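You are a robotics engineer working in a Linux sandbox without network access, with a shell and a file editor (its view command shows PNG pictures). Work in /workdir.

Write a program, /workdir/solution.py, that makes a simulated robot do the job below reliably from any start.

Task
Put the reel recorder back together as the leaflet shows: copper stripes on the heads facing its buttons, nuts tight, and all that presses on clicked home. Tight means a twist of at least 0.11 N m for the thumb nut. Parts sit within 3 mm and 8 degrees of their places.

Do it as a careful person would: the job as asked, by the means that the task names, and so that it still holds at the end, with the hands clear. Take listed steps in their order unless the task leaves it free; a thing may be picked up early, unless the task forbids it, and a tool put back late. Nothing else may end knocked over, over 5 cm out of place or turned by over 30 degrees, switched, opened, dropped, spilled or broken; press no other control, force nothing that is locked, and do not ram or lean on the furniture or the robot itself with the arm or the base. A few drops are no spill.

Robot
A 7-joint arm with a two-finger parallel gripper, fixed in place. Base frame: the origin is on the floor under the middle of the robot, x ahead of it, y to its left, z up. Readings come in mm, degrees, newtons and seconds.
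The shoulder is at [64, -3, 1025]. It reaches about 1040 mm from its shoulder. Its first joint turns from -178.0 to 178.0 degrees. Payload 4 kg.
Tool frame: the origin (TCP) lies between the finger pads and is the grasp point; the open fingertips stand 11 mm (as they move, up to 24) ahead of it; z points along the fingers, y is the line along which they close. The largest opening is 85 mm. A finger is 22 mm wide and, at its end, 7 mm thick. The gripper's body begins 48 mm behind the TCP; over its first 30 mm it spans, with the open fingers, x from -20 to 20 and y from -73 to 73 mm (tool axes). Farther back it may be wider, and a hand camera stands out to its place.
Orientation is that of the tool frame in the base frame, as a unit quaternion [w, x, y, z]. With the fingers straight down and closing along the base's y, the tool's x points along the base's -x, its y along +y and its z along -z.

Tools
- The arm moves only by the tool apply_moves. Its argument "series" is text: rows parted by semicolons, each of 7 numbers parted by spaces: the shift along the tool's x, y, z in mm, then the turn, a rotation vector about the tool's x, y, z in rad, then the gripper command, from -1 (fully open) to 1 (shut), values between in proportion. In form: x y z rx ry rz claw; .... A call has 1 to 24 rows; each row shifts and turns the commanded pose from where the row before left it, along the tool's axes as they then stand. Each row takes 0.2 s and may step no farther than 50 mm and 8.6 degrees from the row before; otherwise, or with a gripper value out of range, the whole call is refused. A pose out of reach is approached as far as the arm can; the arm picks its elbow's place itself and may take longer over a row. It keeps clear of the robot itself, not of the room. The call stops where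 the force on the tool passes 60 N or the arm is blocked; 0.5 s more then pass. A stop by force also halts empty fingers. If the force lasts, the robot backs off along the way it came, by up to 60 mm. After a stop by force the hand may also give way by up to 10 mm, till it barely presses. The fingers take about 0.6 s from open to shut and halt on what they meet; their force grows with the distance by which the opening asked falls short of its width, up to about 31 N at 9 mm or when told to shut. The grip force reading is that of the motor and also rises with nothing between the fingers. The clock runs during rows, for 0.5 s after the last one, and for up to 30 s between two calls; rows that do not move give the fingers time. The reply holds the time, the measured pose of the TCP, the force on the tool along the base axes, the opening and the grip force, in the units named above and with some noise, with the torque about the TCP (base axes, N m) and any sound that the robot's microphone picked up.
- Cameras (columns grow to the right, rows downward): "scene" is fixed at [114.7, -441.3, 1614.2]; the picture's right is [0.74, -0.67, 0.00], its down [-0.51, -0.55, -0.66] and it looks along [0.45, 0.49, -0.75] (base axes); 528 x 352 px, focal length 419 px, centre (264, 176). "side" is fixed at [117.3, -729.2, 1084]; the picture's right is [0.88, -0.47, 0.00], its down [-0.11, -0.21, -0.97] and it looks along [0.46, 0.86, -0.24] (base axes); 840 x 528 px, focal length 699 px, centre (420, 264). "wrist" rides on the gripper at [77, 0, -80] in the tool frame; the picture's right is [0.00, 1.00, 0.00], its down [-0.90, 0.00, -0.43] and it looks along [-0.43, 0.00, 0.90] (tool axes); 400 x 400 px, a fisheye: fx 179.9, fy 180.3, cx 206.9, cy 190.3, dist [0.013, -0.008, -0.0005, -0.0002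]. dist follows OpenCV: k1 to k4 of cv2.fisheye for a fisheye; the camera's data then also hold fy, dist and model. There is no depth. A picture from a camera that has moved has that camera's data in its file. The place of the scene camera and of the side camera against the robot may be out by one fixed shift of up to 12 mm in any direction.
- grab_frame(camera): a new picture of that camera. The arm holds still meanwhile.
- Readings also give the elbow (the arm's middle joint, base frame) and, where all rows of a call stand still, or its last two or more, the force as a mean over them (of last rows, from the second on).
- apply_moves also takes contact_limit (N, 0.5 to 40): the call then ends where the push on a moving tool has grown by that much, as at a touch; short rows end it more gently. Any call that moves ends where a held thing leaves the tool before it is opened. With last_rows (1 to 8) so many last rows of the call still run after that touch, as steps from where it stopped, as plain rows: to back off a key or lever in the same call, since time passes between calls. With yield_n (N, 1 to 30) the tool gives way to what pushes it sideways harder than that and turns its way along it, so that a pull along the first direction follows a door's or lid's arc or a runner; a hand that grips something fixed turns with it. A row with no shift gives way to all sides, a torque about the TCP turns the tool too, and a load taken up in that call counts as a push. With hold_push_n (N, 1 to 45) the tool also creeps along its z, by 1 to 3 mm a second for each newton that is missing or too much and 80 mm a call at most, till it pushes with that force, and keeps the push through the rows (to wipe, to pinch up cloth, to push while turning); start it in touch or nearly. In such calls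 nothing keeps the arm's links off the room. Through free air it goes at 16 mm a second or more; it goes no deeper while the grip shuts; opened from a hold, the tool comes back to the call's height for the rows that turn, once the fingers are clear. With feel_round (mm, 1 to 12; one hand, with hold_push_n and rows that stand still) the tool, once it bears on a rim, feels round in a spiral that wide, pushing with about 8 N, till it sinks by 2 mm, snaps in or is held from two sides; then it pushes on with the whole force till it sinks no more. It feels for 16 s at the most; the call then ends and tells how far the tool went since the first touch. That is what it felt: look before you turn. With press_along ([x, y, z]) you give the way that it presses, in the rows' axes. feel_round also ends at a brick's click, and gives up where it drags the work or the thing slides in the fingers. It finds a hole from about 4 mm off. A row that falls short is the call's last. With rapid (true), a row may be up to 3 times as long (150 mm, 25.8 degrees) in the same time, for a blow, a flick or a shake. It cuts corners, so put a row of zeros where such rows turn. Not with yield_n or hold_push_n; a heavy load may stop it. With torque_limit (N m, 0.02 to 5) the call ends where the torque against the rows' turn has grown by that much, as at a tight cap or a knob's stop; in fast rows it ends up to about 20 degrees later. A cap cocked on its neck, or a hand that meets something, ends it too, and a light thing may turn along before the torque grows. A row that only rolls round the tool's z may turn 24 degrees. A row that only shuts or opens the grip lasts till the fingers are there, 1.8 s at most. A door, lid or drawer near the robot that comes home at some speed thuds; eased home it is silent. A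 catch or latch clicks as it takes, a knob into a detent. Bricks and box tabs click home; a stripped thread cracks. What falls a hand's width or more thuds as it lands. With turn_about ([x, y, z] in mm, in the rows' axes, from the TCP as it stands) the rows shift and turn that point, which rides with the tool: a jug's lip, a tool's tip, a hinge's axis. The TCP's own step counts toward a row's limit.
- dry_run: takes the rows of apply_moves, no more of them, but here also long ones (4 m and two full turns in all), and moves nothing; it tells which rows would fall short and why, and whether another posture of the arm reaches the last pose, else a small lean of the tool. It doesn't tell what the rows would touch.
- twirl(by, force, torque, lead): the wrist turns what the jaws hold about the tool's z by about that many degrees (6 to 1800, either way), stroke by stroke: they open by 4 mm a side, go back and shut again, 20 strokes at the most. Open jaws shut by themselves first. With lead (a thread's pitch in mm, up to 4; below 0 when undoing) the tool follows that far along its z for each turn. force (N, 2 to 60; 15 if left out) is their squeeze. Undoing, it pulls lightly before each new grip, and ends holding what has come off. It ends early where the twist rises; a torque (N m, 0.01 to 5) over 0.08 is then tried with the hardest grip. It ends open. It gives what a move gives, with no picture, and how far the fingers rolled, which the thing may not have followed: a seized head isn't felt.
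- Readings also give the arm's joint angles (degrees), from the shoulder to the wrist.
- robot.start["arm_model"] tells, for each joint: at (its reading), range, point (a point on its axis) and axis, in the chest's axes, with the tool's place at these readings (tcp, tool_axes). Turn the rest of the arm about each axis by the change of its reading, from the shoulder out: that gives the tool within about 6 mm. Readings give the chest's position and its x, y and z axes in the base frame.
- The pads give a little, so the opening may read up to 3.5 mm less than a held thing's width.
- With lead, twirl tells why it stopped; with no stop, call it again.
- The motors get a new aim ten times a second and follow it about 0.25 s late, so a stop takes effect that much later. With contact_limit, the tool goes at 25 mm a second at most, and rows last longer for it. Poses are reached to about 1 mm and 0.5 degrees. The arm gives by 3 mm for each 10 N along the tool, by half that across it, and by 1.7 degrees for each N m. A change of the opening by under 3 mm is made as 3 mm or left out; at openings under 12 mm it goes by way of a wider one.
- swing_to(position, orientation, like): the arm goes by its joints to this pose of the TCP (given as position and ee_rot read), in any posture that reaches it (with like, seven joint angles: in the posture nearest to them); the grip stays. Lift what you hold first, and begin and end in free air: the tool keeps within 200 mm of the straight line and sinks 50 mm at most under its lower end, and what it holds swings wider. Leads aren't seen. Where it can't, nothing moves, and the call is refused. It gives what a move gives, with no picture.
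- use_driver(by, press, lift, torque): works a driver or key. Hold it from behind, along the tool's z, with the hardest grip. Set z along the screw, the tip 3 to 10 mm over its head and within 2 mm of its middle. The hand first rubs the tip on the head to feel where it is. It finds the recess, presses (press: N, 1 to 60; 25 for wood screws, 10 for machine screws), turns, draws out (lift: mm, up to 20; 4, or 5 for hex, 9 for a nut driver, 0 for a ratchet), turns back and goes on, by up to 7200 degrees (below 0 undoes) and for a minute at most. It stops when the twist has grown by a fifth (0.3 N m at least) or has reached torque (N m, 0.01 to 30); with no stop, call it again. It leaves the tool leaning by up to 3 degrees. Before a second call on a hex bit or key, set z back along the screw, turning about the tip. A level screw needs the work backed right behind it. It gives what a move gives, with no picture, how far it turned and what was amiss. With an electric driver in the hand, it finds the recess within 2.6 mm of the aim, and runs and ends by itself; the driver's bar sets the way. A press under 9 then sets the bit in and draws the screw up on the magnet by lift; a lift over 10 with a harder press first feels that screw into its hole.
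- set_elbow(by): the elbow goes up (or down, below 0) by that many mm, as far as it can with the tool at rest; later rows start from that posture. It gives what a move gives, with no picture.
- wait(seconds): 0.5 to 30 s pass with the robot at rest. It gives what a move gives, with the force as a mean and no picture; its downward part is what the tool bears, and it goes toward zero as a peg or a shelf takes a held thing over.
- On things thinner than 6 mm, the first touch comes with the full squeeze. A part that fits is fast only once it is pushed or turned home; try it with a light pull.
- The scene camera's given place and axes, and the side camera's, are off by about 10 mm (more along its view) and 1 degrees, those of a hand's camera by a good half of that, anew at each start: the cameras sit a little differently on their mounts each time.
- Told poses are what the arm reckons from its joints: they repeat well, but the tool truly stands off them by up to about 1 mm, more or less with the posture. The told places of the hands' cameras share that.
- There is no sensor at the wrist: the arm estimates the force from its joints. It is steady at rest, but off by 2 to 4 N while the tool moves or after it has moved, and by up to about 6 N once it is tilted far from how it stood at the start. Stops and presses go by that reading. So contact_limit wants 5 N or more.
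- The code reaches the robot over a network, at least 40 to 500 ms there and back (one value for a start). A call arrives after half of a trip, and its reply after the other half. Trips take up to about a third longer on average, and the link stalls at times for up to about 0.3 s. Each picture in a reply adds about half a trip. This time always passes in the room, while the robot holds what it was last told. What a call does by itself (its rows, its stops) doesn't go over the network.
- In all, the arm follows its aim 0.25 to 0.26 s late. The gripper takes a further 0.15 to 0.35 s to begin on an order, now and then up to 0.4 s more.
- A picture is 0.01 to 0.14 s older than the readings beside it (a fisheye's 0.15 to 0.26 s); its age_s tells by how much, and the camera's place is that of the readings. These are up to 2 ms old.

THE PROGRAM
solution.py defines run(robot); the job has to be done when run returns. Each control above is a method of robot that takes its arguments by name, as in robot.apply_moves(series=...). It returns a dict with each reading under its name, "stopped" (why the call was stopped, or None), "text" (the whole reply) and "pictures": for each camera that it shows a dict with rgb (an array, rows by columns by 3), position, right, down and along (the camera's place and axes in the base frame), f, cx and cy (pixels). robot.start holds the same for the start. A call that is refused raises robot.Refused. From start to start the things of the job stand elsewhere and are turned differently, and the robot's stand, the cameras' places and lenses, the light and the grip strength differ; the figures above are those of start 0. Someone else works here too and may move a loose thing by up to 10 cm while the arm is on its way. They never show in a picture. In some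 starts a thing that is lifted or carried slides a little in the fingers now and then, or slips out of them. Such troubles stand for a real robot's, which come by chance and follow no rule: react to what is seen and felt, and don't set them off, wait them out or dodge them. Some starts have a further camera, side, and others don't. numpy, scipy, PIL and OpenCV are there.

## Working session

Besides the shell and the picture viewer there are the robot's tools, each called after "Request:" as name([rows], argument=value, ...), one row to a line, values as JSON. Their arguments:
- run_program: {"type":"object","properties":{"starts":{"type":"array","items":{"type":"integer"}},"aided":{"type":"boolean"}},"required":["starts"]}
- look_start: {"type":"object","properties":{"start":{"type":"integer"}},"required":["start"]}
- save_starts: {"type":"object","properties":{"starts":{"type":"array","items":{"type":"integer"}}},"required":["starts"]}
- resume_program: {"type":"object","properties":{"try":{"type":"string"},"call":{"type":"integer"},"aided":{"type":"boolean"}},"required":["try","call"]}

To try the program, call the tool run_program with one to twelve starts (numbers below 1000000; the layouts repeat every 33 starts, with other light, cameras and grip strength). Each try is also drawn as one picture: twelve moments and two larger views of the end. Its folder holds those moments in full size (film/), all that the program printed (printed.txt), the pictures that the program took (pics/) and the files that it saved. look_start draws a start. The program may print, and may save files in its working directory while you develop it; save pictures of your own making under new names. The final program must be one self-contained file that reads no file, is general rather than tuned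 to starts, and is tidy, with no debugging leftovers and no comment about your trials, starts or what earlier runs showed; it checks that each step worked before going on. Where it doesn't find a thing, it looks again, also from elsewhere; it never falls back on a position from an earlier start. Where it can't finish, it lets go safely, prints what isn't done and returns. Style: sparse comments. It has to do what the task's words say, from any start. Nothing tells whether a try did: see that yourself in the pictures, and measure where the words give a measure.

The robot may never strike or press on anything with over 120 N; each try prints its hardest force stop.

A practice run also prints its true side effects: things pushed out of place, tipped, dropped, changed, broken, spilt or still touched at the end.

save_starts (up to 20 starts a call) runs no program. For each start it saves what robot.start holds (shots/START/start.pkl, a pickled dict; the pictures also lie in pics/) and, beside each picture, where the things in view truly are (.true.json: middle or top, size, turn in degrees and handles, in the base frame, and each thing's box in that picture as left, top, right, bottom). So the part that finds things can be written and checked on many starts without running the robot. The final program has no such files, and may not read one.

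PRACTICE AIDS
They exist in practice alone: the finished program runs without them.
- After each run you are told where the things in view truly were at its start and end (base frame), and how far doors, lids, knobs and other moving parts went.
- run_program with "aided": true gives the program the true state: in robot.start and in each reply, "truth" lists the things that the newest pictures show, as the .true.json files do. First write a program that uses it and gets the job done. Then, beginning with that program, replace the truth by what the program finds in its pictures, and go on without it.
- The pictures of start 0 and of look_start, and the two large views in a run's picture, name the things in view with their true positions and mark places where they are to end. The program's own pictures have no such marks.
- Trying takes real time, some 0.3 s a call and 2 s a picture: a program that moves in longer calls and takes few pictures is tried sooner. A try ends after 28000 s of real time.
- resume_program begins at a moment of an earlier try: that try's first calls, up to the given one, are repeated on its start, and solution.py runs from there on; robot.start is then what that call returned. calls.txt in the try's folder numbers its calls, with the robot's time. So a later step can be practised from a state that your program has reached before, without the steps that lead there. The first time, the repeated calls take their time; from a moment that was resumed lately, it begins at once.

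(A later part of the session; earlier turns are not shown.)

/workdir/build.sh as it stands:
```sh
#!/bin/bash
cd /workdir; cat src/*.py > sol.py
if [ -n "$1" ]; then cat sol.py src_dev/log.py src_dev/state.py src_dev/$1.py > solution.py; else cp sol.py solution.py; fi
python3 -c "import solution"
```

```bash
cd /workdir && cat src/i_job.py
```

```text
# ---------------------------------------------------------------- the job

# Parts that only slide onto a post, and how far the post reaches above their seat.
SLIDING = {GUIDE: 21, PINCH: 21, REEL_TABLE: 36, FULL_REEL: 26, EMPTY_REEL: 26}
# The twists asked for in turn; the lower one is for fingers that slip short of the higher.
NUT_TWISTS, NUT_PITCH = (0.19, 0.19, 0.19, 0.15, 0.15), 1.0
ATTEMPTS = 16


class Job:
    def __init__(self, robot):
        self.arm = Arm(robot)
        self.bench = Bench(self.arm)
        self.todo = list(STEPS)
        self.carried = None

    @property
    def wanted(self):
        return [kind for kind, _ in self.todo]

    def seat(self):
        kind, (u, v, foot) = self.todo[0]
        return self.bench.terrain.deck @ flat(u, v, foot + kind.half[2], 0)

    def work(self):
        failures, lost_at = 0, None
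        while self.todo:
            try:
                if self.carried:
                    self.set_aside()
                if not self.bench.surveyed or failures == ATTEMPTS // 2:
                    self.bench.take_stock(self.wanted)
                elif lost_at is not None:
                    self.bench.search_near(lost_at, self.wanted)
                elif failures and failures % 2 == 0:
                    self.bench.survey(self.wanted)
                lost_at = None
                self.fetch()
                self.fit()
                failures = 0
            except (Trouble, self.arm.robot.Refused) as trouble:
                failures += 1
                if failures == ATTEMPTS:
                    raise
                print('%s: %s; trying again' % (self.wanted[0].name, trouble))
                if isinstance(trouble, Lost):
                    lost_at = trouble.place

    def withdraw(self):
        """Sets down whatever is held, and takes the hand well clear."""
        arm = self.arm
        if self.carried:
            with suppress(Trouble):
                self.set_aside()
        if self.carried:
            arm.ease(arm.pose.shifted(-UP * 400), 8)
            self.release(min(arm.opening + 8, 85))
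        arm.rise(1080)

    # Taking and putting down.

    def fetch(self):
        """Takes the next part in a grip that suits its seat, moving it or its neighbours first where needed."""
        bench, kind, seat = self.bench, self.wanted[0], self.seat()
        if kind not in [part.kind for part in bench.loose]:
            bench.survey(self.wanted)
        choice = [part for part in bench.loose if part.kind is kind]
        if not choice:
            self.uncover()
            bench.vanished.clear()
            raise Trouble('it is nowhere in sight')
        part = min(choice, key=lambda part: np.linalg.norm(part.pose.p - seat.p))
        for moves in range(6):
            bench.inspect(part)
            ready = part.pose.tilt < 3 and (part.sure or moves > 1) and not bench.covered(part)
            grip = ready and bench.planner.to_seat(part, seat)
            if grip:
                return self.pick(part, grip)
            self.shift(part, [])
        raise Trouble('it will not stand')

    def uncover(self):
        """Takes a reel off its stand, where it may hide a part."""
        bench = self.bench
        for reel in bench.loose:
            if reel.on_stand(bench.terrain.board):
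                bench.inspect(reel)
                place = reel.pose.p
                self.shift(reel, [])
                raise Lost('it may have lain under the %s' % reel.kind.name, place)

    def shift(self, part, spared):
        """Moves a part to a free place, or else the neighbour that is in its way."""
        bench = self.bench
        grip = not bench.covered(part) and (bench.planner.to_clearing(part) or bench.planner.out_of_corner(part))
        if grip:
            self.pick(part, grip)
            return self.put_down(grip.goal)
        stroke = not bench.covered(part) and bench.planner.stroke(part)
        if stroke:
            return self.push(part, *stroke)
        gaps = {other: np.linalg.norm(other.cloud - part.pose.p, axis=1).min()
                for other in bench.loose if other not in spared + [part]}
        if len(spared) > 1 or min(gaps.values(), default=np.inf) > 70:
            bench.bad_grips.clear()
            raise Trouble('there is no way to grip the %s' % part.kind.name)
        neighbour = min(gaps, key=gaps.get)
        bench.inspect(neighbour)
        self.shift(neighbour, spared + [part])

    def push(self, part, start, end):
        arm, way = self.arm, unit(end.p - start.p)
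        arm.asked = 0
        self.bench.update()
        self.bench.pilot.travel(start.shifted(UP * 30))
        if arm.ease(start):
            arm.ease(end, 15)
        part.pose, part.views = part.pose.shifted(way * max((arm.pose.p - start.p) @ way - RUN_UP, 0)), ()
        arm.ease(arm.pose.shifted(UP * 30 - way * 4))

    def pick(self, part, grip):
        """Takes a part after a last look from just above it."""
        arm, bench, before = self.arm, self.bench, part.pose
        arm.asked = grip.opening
        bench.update()
        try:
            bench.pilot.travel(backed(grip.on(part), STANDOFF))
        except Trouble:
            bench.bad_grips.append(grip.on(part))
            raise
        bench.refit(part, arm.look())
        bench.update(part)
        if angle(before.R[:, 2], part.pose.R[:, 2]) > 12 or bench.terrain.tool_gap(grip.on(part), grip.opening, 1) < -1.5:
            raise Trouble('the %s lies otherwise than it seemed' % part.kind.name)
        arm.go(backed(grip.on(part), STANDOFF - 12))
        self.clasp(part, grip, 14, 15)
        bench.loose.remove(part)

    def clasp(self, part, grip, lift, pull):
        """Closes on a part and lifts it; lets go and backs away if anything feels wrong."""
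        arm, tool, part.views = self.arm, grip.on(part), ()
        if arm.ease(tool) or np.linalg.norm(arm.pose.p - tool.p) < 1.5:
            arm.grip(0)
            narrowest = min(part.kind.size) if part.kind.radius < 20 else grip.width
            if narrowest - 4.5 < arm.opening < grip.width + 3 and arm.ease(arm.pose.shifted(UP * lift), pull):
                self.carried = part, grip
                return
        self.bench.bad_grips.append(tool)
        self.release(grip.opening)
        raise Trouble('the grip on the %s failed' % part.kind.name)

    def check_hold(self):
        if self.arm.opening < 3 or 'left the tool' in (self.arm.stopped or ''):
            self.carried = None
            raise Lost('it slipped out of the fingers', self.arm.pose.p)

    def carry(self, goal):
        part, grip = self.carried
        try:
            self.bench.pilot.travel(goal, grip.held @ part.kind.surface(300)[0])
        finally:
            self.check_hold()

    def release(self, opening):
        arm = self.arm
        arm.grip(opening)
        self.carried = None
        arm.ease(backed(arm.pose, 12))
        arm.go(backed(arm.pose, 25))

    def put_down(self, goal):
        arm, (part, grip) = self.arm, self.carried
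        self.carry(goal.shifted(UP * 32))
        arm.ease(goal, 8)
        part.pose = arm.pose @ grip.held
        if part.pose.tilt < 45:
            part.pose = Pose(part.pose.p, align(part.pose.R[:, 2], UP) @ part.pose.R)
        self.bench.loose.append(part)
        self.release(grip.width + slacks(grip.width)[0])
        self.bench.update()

    def set_aside(self):
        arm, planner, (part, grip) = self.arm, self.bench.planner, self.carried
        arm.grip(0)
        self.check_hold()
        self.bench.update()
        goal = planner.put_down(part.kind, grip.held, grip.width, grip.pitch, planner.clearings(arm.pose.p, part.kind.radius))
        if not goal:
            raise Trouble('there is no free place for the %s' % part.kind.name)
        self.put_down(goal)
        arm.grip(85)

    # Fitting.

    def fit(self):
        """Puts the carried part on its seat and makes sure that it is home."""
        arm, bench, (part, grip) = self.arm, self.bench, self.carried
        kind, arm.clicked = part.kind, False
        goal = self.insert()
        tight = kind is NUT and self.tighten()
        self.release(grip.width + (10 if kind is NUT else 5))
        part.pose = goal @ grip.held
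        if not arm.clicked or kind is NUT:
            proud = self.press_home(part, goal.yaw)
            if proud < -2.5:
                raise Lost('it fell off its seat', part.pose.p)
            if proud > 2.2 or not (tight if kind is NUT else arm.clicked or kind in SLIDING):
                self.take_back(part, grip, proud)
                raise Trouble('it did not go home')
        bench.seated.append(part)
        bench.bad_grips.clear()
        bench.update()
        self.todo.pop(0)

    def hover(self, goal):
        """Brings the carried part over its seat, and returns the goal as corrected by a look from there."""
        arm, bench, (part, grip) = self.arm, self.bench, self.carried
        self.carry(goal.shifted(UP * (14 - bench.terrain.gap(goal @ grip.held @ part.kind.cloud, 2))))
        if arm.opening < grip.width - PAD_GIVE:
            raise Trouble('it has shifted in the fingers')
        local = bench.terrain.deck.inverse @ goal
        view = bench.deck_view([arm.pose @ grip.held @ (part.kind.cloud * 1.2)])
        return fit_outline([view], bench.terrain.deck, DECK_EDGES, [4, 2, 2], near=local.p[:2])[0] @ local

    def insert(self):
        """Lowers the carried part onto its seat, feeling for it where needed; returns the tool's pose there."""
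        arm, (part, grip) = self.arm, self.carried
        kind, goals = part.kind, [grip.goal]
        if kind.symmetry == 4:
            # A cap's socket is oblong, and hidden.
            goals += [goal for goal in self.bench.planner.seatings(kind, self.seat(), grip.held, grip.width)
                      if abs(goal.R[:, 0] @ grip.goal.R[:, 0]) < 0.5][:1]
        for reach, goal in product((3, 5), goals):
            goal = self.hover(goal)
            above = goal.shifted(UP * (arm.pose.p[2] - goal.p[2]))
            arm.go(above.shifted(-UP * 2))
            arm.ease(goal.shifted(-UP), 7)
            if self.enter(kind, goal, reach) or arm.opening < 3:
                return goal
            arm.ease(above, 40)
        raise Trouble('it does not go onto its seat')

    def enter(self, kind, goal, reach):
        """From the first touch on; tells whether the part is on far enough to be let go."""
        arm = self.arm
        if kind is NUT:
            if reach > 3 or arm.pose.p[2] - goal.p[2] > 7.5:
                arm.push_down(8, [STILL] * 3, feel_round=reach)
            arm.push_down(6, [[0, 0, 0, 0, 0, np.radians(15)]] * 12)
            start = arm.pose
            arm.go(start.shifted(UP * 12), 2, contact_limit=11)
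            return arm.pose.p[2] - start.p[2] < 3
        if kind not in SLIDING:
            arm.push_down(30, [STILL] * 3, feel_round=reach)
            return arm.clicked or arm.pose.p[2] - goal.p[2] < 4
        if arm.pose.p[2] - goal.p[2] > SLIDING[kind] / 2:
            arm.push_down(9, [STILL] * 3, feel_round=reach)
        return arm.pose.p[2] - goal.p[2] < SLIDING[kind] - 7

    def tighten(self):
        """Runs a nut down; tells whether the twist rose to that of a tight one."""
        arm = self.arm
        for twist in NUT_TWISTS:
            arm.note(arm.robot.twirl(by=1800, lead=NUT_PITCH, torque=twist))
            if 'torque asked' in (arm.stopped or ''):
                return True
        return False

    def unscrew(self):
        arm = self.arm
        for _ in range(4):
            arm.note(arm.robot.twirl(by=-1800, lead=-NUT_PITCH, torque=0.4))
            if arm.stopped:
                break
        arm.asked = 0

    def press_home(self, part, heading):
        """Bears on a part with the fingertips, and tells how far it then stands proud."""
        arm, kind = self.arm, part.kind
        opening = min(0.6 * kind.size[0], 16) if kind in SLIDING else 0
        top = Pose(part.pose.p + UP * (kind.half[2] + tip_ahead(opening)), hand(heading))
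        self.bench.pilot.travel(top.shifted(UP * (SLIDING.get(kind, 14) + 8)))
        arm.grip(opening)
        arm.ease(top.shifted(-UP * 7), 6)
        proud = arm.pose.p[2] - top.p[2]
        if kind is not NUT and proud > (1.5 if kind in SLIDING else -2.5):
            arm.push_down(15 if kind in SLIDING or proud > 9 else 45, [STILL] * 12)
            if not arm.clicked and kind not in SLIDING and proud < 9:
                arm.send([np.r_[0, 0, by, 0, 0, 0] for by in (1, 1, 1, 1, 0, 0, -4)])
            proud = max(arm.pose.p[2] - top.p[2], -2)
        arm.go(arm.pose.shifted(UP * 40), 10)
        return proud

    def take_back(self, part, grip, proud):
        arm = self.arm
        part.pose = part.pose.shifted(UP * max(proud, 0))
        grip.opening = grip.width + 5
        arm.asked = grip.opening
        arm.go(backed(grip.on(part), STANDOFF))
        if part.kind is NUT:
            arm.ease(grip.on(part))
            self.unscrew()
            part.pose = arm.pose @ grip.held
        self.clasp(part, grip, SLIDING.get(part.kind, 22) + 10, 40)


def run(robot):
    job = Job(robot)
    try:
        job.work()
        print('The recorder is together.')
    except (Trouble, robot.Refused) as trouble:
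        print('Stopped at the %s: %s. Not fitted: %s.' % (job.wanted[0].name, trouble, ', '.join(k.name for k in job.wanted)))
    job.withdraw()
```

```bash
cd /workdir && cat src_dev/log.py src_dev/state.py src_dev/full.py && cat rep.py && cat dev2.py && cat dd.py t30.py && ./build.sh full && df -h . | tail -1 && free -m
```

```text
import pickle as _pk, time as _tm
class Logged:
    def __init__(s,r):
        s.r=r; s.start=r.start; s.Refused=r.Refused; s.log=[('start',{}, {k:v for k,v in r.start.items() if k!='pictures'})]; s.t0=_tm.time(); s.n=0; s.tr=0
        s.f=open('calls_full.txt','w')
    def __getattr__(s,name):
        def call(**k):
            t=_tm.time()
            r=getattr(s.r,name)(**k); s.n+=1; s.tr+=_tm.time()-t
            s.log.append((name,k,{a:b for a,b in r.items() if a not in('pictures',)}))
            if 'position' in r:
                print(s.n,name,{a:(b if a!='series' else b.count(';')+1) for a,b in k.items()},'t',r['t'],'p',r['position'],'F',r['ft_force'],'w',r['gripper_width'],'j',[int(j) for j in r['joint angles']],r.get('heard',''),(r['stopped'] or '')[:110],
                  {a:b for a,b in r.items() if a not in ['stopped','text','t','position','ee_rot','ft_force','torque','gripper_width','grasp_force','joint angles','elbow',"joints allow a turn about the tool's z of",'chest position','chest axes','truth','pictures','mean force','stops so far','heard'] and 'stopped' not in a} or '',file=s.f,flush=True)
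            else: print(s.n,name,k if name=='grab_frame' else r['text'][:200],file=s.f,flush=True)
            return r
        return call
    def save(s,**extra):
        _pk.dump(dict(log=s.log,**extra),open('log.pkl','wb')); print('real %.0f s, in calls %.0f s'%(_tm.time()-s.t0,s.tr))

BYNAME={k.name:k for k in [k for k,_ in STEPS]+[STAND]}
def P2(p): return (p.p,p.R)
def dump(job,tag):
    b=job.bench; T=b.terrain; L=lambda ps:[(p.kind.name,P2(p.pose)) for p in ps]
    st=dict(error=job.arm.camera_error,mount=P2(job.arm.mount),board=P2(T.board),deck=P2(T.deck),leaflet=P2(T.leaflet),loose=L(b.loose),seated=L(b.seated),stands=L(b.stands),todo=len(job.todo),asked=job.arm.asked,
      carried=job.carried and (job.carried[0].kind.name,P2(job.carried[1].held),job.carried[1].width,job.carried[1].opening,P2(job.carried[1].goal),job.carried[1].pitch),geo=(job.arm.shoulder,job.arm.upper,job.arm.fore,job.arm.wrist))
    _pk.dump(st,open('state_%03d_%s.pkl'%(job.arm.robot.n,tag),'wb')); return st
def restore(robot,f):
    st=_pk.load(open(f,'rb')); job=Job.__new__(Job); a=job.arm=Arm.__new__(Arm); a.robot=robot; a.clicked=False
    a.shoulder,a.upper,a.fore,a.wrist=st['geo']; a.mount=Pose(*st['mount']); a.camera_error=st['error']; a.asked=st['asked']
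    if 'position' in robot.start: a.note(robot.start)
    else: a.note(robot.wait(seconds=.5))
    b=job.bench=Bench(a); L=lambda ps:[Part(BYNAME[n],Pose(*p)) for n,p in ps]
    b.loose,b.seated,b.stands=L(st['loose']),L(st['seated']),L(st['stands']); b.terrain=Terrain(Pose(*st['board']),Pose(*st['deck']),Pose(*st['leaflet'])); b.chart(b.terrain.board,b.terrain.deck); b.surveyed=True
    job.todo=STEPS[len(STEPS)-st['todo']:]; c=st['carried']
    job.carried=c and (Part(BYNAME[c[0]],a.pose@Pose(*c[1])),Grip(Pose(*c[1]),c[2],c[3],Pose(*c[4]),c[5] if len(c)>5 else 0))
    return job

# tracing: goes to trace.txt, not to the printed output
_T=open('trace.txt','w')
def tr(job,*a): print(job.arm.robot.n,*a,file=_T,flush=True)
def _wrap(cls,name,after,before=None):
    f=getattr(cls,name)
    def g(self,*a,**k):
        if before: before(self,*a)
        try: r=f(self,*a,**k)
        except Trouble as e:
            tr(self,'!!',name,type(e).__name__,e); raise
        if after: after(self,r,*a)
        return r
    setattr(cls,name,g)
def _d(p): return '%s p%s tilt %.0f yaw %.0f m %.2f'%(p.kind.name,p.pose.p.round(1),p.pose.tilt,p.pose.yaw,p.match)+' ?'*(not p.sure)
def _bf(j): dump(j,'fetch_'+j.wanted[0].name.replace(' ','_')); tr(j,'== fetch',j.wanted[0].name,'real %.0f'%(_tm.time()-j.arm.robot.t0))
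_wrap(Job,'fetch',None,_bf)
_wrap(Job,'fit',None,lambda j:dump(j,'fit'))
_wrap(Job,'pick',lambda j,r,p,g:tr(j,'picked',_d(p),'w',j.arm.opening,'held',g.held.p.round(1),'pitch',g.pitch))
_wrap(Job,'put_down',lambda j,r,g:tr(j,'put down at',g.p.round(0)))
_wrap(Job,'hover',lambda j,r,g:tr(j,'hover shift',(r.p-g.p)[:2].round(1),'w',j.arm.opening))
_wrap(Job,'enter',lambda j,r,k,g,reach:tr(j,'  entered',r,'h %.1f'%(j.arm.pose.p[2]-g.p[2]),(j.arm.pose.p-g.p)[:2].round(1),'click',j.arm.clicked,'F',j.arm.force.round(0)),
   lambda j,k,g,reach:tr(j,'  touch h %.1f'%(j.arm.pose.p[2]-g.p[2]),'click',j.arm.clicked))
_wrap(Job,'tighten',lambda j,r:tr(j,'  tighten',r,j.arm.stopped))
_wrap(Job,'press_home',lambda j,r,p,h:tr(j,'  proud %.1f'%r,'click',j.arm.clicked))
_wrap(Job,'take_back',lambda j,r,*a:tr(j,'  taken back'))
_wrap(Job,'set_aside',None)
_wrap(Bench,'refit',lambda b,r,p,v:tr(b,'  refit',len(p.views),_d(p)))
_wrap(Bench,'search',lambda b,r,v,w:tr(b,'search',len(v),'views; missing',[k.name for k in b.missing(w)],'min match %.2f'%min([p.match for p in b.loose]+[9])))
_wrap(Bench,'calibrate',lambda b,r:tr(b,'calibrated',b.arm.camera_error.round(1),b.terrain.deck.p.round(1),round(b.terrain.deck.yaw,2)))
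_unw=Arm.unwind
def _unw2(a,pose):
    j=[int(x) for x in a.joints]; _unw(a,pose); tr(type('J',(),{'arm':a}),'  unwind',j,[int(x) for x in a.joints])
Arm.unwind=_unw2
_look=Arm.look
def _look2(a):
    v=_look(a); v.n=a.robot.n; return v
Arm.look=_look2
_R=open('refits.pkl','wb')
def _rec(b,p,v):
    T=b.terrain
    _pk.dump(dict(kind=p.kind.name,ns=[q.n for q in p.views[-5:]]+[v.n],prior=P2(p.pose),others=[(o.kind.name,P2(o.pose)) for o in b.others(p)],board=P2(T.board),deck=P2(T.deck),leaflet=P2(T.leaflet),error=b.arm.camera_error,mount=P2(b.arm.mount)),_R); _R.flush()
_wrap(Bench,'refit',None,_rec)
_final=run

def run(robot):
    robot=Logged(robot)
    try: _final(robot)
    finally: robot.save()
"""summary of the runs with this prefix: true end errors and troubles"""
from dev2 import *
import re
TN={'full reel':'full tape reel','empty reel':'empty tape reel','knob':'control knob','red cap':'red button cap','green cap':'green button cap'}
for d in sorted(glob.glob('runs/%s_start*'%sys.argv[1]),key=lambda d:int(d.split('start')[1])):
    T=open(d+'/trace.txt').read(); P=open(d+'/printed.txt').read()
    touch=[float(x) for x in re.findall(r'proud (-?[\d.]+)',T)]
    print(d[5:],'DONE' if 'is together' in P else 'FAIL','calls',T.splitlines()[-1].split()[0],'moves',T.count('put down'),'noentry',T.count('entered False'),'back',T.count('taken back'),'proud %.1f..%.1f'%(min(touch+[9]),max(touch+[-9])),'trouble',P.count('trying again'),'slips',P.count('slipped'),
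      'minmatch',min(re.findall(r'picked.* m ([\d.]+)',T)+['9']),re.findall(r"missing (\[.+?\])",T)[:2] or '',re.findall('real \d+',P))
from dev import *
import dev
BYNAME={k.name:k for k in [k for k,_ in STEPS]+[STAND]}
class Try:
    """a run folder; n = call number as in trace.txt"""
    def __init__(s,d,n0=0):
        s.d=d=d if '/' in d else ('keep/' if os.path.exists('keep/'+d) else 'runs/')+d; s.log=pickle.load(open(d+'/log.pkl','rb'))['log']; s.n0=n0
        w=85; s.shots={}
        for n,(name,k,r) in enumerate(s.log):
            w=r.get('gripper_width',w)
            if name=='grab_frame': s.shots[n+n0]=w
        fs=sorted(int(os.path.basename(f).split('_')[0]) for f in glob.glob(d+'/pics/*_wrist.png'))
        s.file=dict(zip(sorted(s.shots)[::-1],fs[::-1]))
        s.states={int(os.path.basename(f).split('_')[1]):f for f in glob.glob(d+'/state_*.pkl')}
    def state(s,n): return pickle.load(open(s.states[max([k for k in s.states if k<=n] or [min(s.states)])],'rb'))
    def job(s,n):
        st=s.state(n); job=Job.__new__(Job); a=job.arm=Arm.__new__(Arm); a.clicked=False
        a.shoulder,a.upper,a.fore,a.wrist=st['geo']; a.mount=Pose(*st['mount']); a.camera_error=st['error']; a.asked=st['asked']
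        a.note([r for _,_,r in s.log[:n-s.n0+1] if 'position' in r][-1])
        b=job.bench=Bench(a); L=lambda ps:[Part(BYNAME[n],Pose(*p)) for n,p in ps]
        b.loose,b.seated,b.stands=L(st['loose']),L(st['seated']),L(st['stands']); b.terrain=Terrain(Pose(*st['board']),Pose(*st['deck']),Pose(*st['leaflet'])); b.chart(b.terrain.board,b.terrain.deck)
        job.todo=STEPS[len(STEPS)-st['todo']:]; c=st['carried']
        job.carried=c and (Part(BYNAME[c[0]],a.pose@Pose(*c[1])),Grip(Pose(*c[1]),c[2],c[3],Pose(*c[4]),c[5]))
        return job
    def view(s,n):
        st=s.state(n); return View(getpic(s.d,s.file[n]),Pose(*st['mount']),s.shots[n],st['error'])
    def truth(s,n,name=''):
        for _,_,r in s.log[n-s.n0::-1]:
            if r.get('truth'): return [t for t in r['truth'] if name in t['name']]
    def sheet(s,ns,out='v/s.png',cols=4,size=400):
        ims=[]
        for n in ns:
            im=cv2.resize(u8(s.view(n).rgb),(size,size)); cv2.putText(im,str(n),(2,14),0,.5,(255,255,0)); ims.append(im)
        save(ims,out,cols)
def save(ims,out='v/s.png',cols=4):
    ims=ims+[np.zeros_like(ims[0])]*(-len(ims)%cols)
    Image.fromarray(np.vstack([np.hstack(ims[i:i+cols]) for i in range(0,len(ims),cols)])).save(out)
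"""small parts lying on the deck in batch 028"""
from dev2 import *
import re
TN={'full reel':'full tape reel','empty reel':'empty tape reel','knob':'control knob'}
def drops(names):
    for d in names:
        T=Try(d); L=[l for l in open(T.d+'/trace.txt').read().split('\n') if l]
        for l in L:
            if '## DROPPED' in l:
                n=int(l.split()[0]); kind=re.search(r'DROPPED (.*?) \[',l).group(1); P=np.array(T.log[n][2]['position'])
                tr=[t for m in range(n+3,min(n+60,len(T.log))) for t in T.log[m][2].get('truth') or [] if t['name']==TN.get(kind,kind) and np.linalg.norm((t['centre']-P)[:2])<90]
                if tr and n+12<len(T.log): yield T,n,BYNAME[kind],tr[0]
                else: print(d,n,kind,'no truth')
SMALL=['028_start7','028_start8','028_start13']; LATE=['028_start0','028_start4']; REELS=['028_start%d'%s for s in (12,21,25,27)]
from dd import *
ims=[]
for T,n,kind,tr in drops(SMALL):
    job=T.job(n-6); b=job.bench; P=np.array(tr['centre']); t=b.terrain
    views=[T.view(m) for m in sorted(T.shots) if m>n][:3]
    half=kind.radius+20
    gl=[Glimpse(v,t,P,half,half/45,b.others()) for v in best_views(views,t,P,3)]
    if not gl: print('no view'); continue
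    f=fit_part(kind,gl,t,P,7,600)
    print(T.d[5:],n,kind.name,tr['tilt'],len(gl),'err',(f.pose.p-P).round(1),'tilt %.0f m %.2f'%(f.pose.tilt,f.match),'spill',[round(g.spill(kind,f.pose),2) for g in gl],[round(match(kind,f.pose,g),2) for g in gl])
    if kind in (NUT,PLAY_HEAD):
      for g in gl[:2]:
        rays=plan_grid(Pose(np.zeros(3),g.camera.R),(g.half,g.half),1,g.focal); rgb=g.view.lookup(g.view.camera.p+rays)[0]; e=g.evidence('chrome')
        ims.append(cv2.resize(np.vstack([u8(rgb),u8(np.dstack([128+40*e[...,0]]*3)),u8(np.dstack([128+40*e[...,1]]*3))]),(130,390)))
save(ims,cols=12)
/dev/vda        252G  3.7G   78G   5% /
               total        used        free      shared  buff/cache   available
Mem:            3984         411        2917          13         899        3573
Swap:              0           0           0
```

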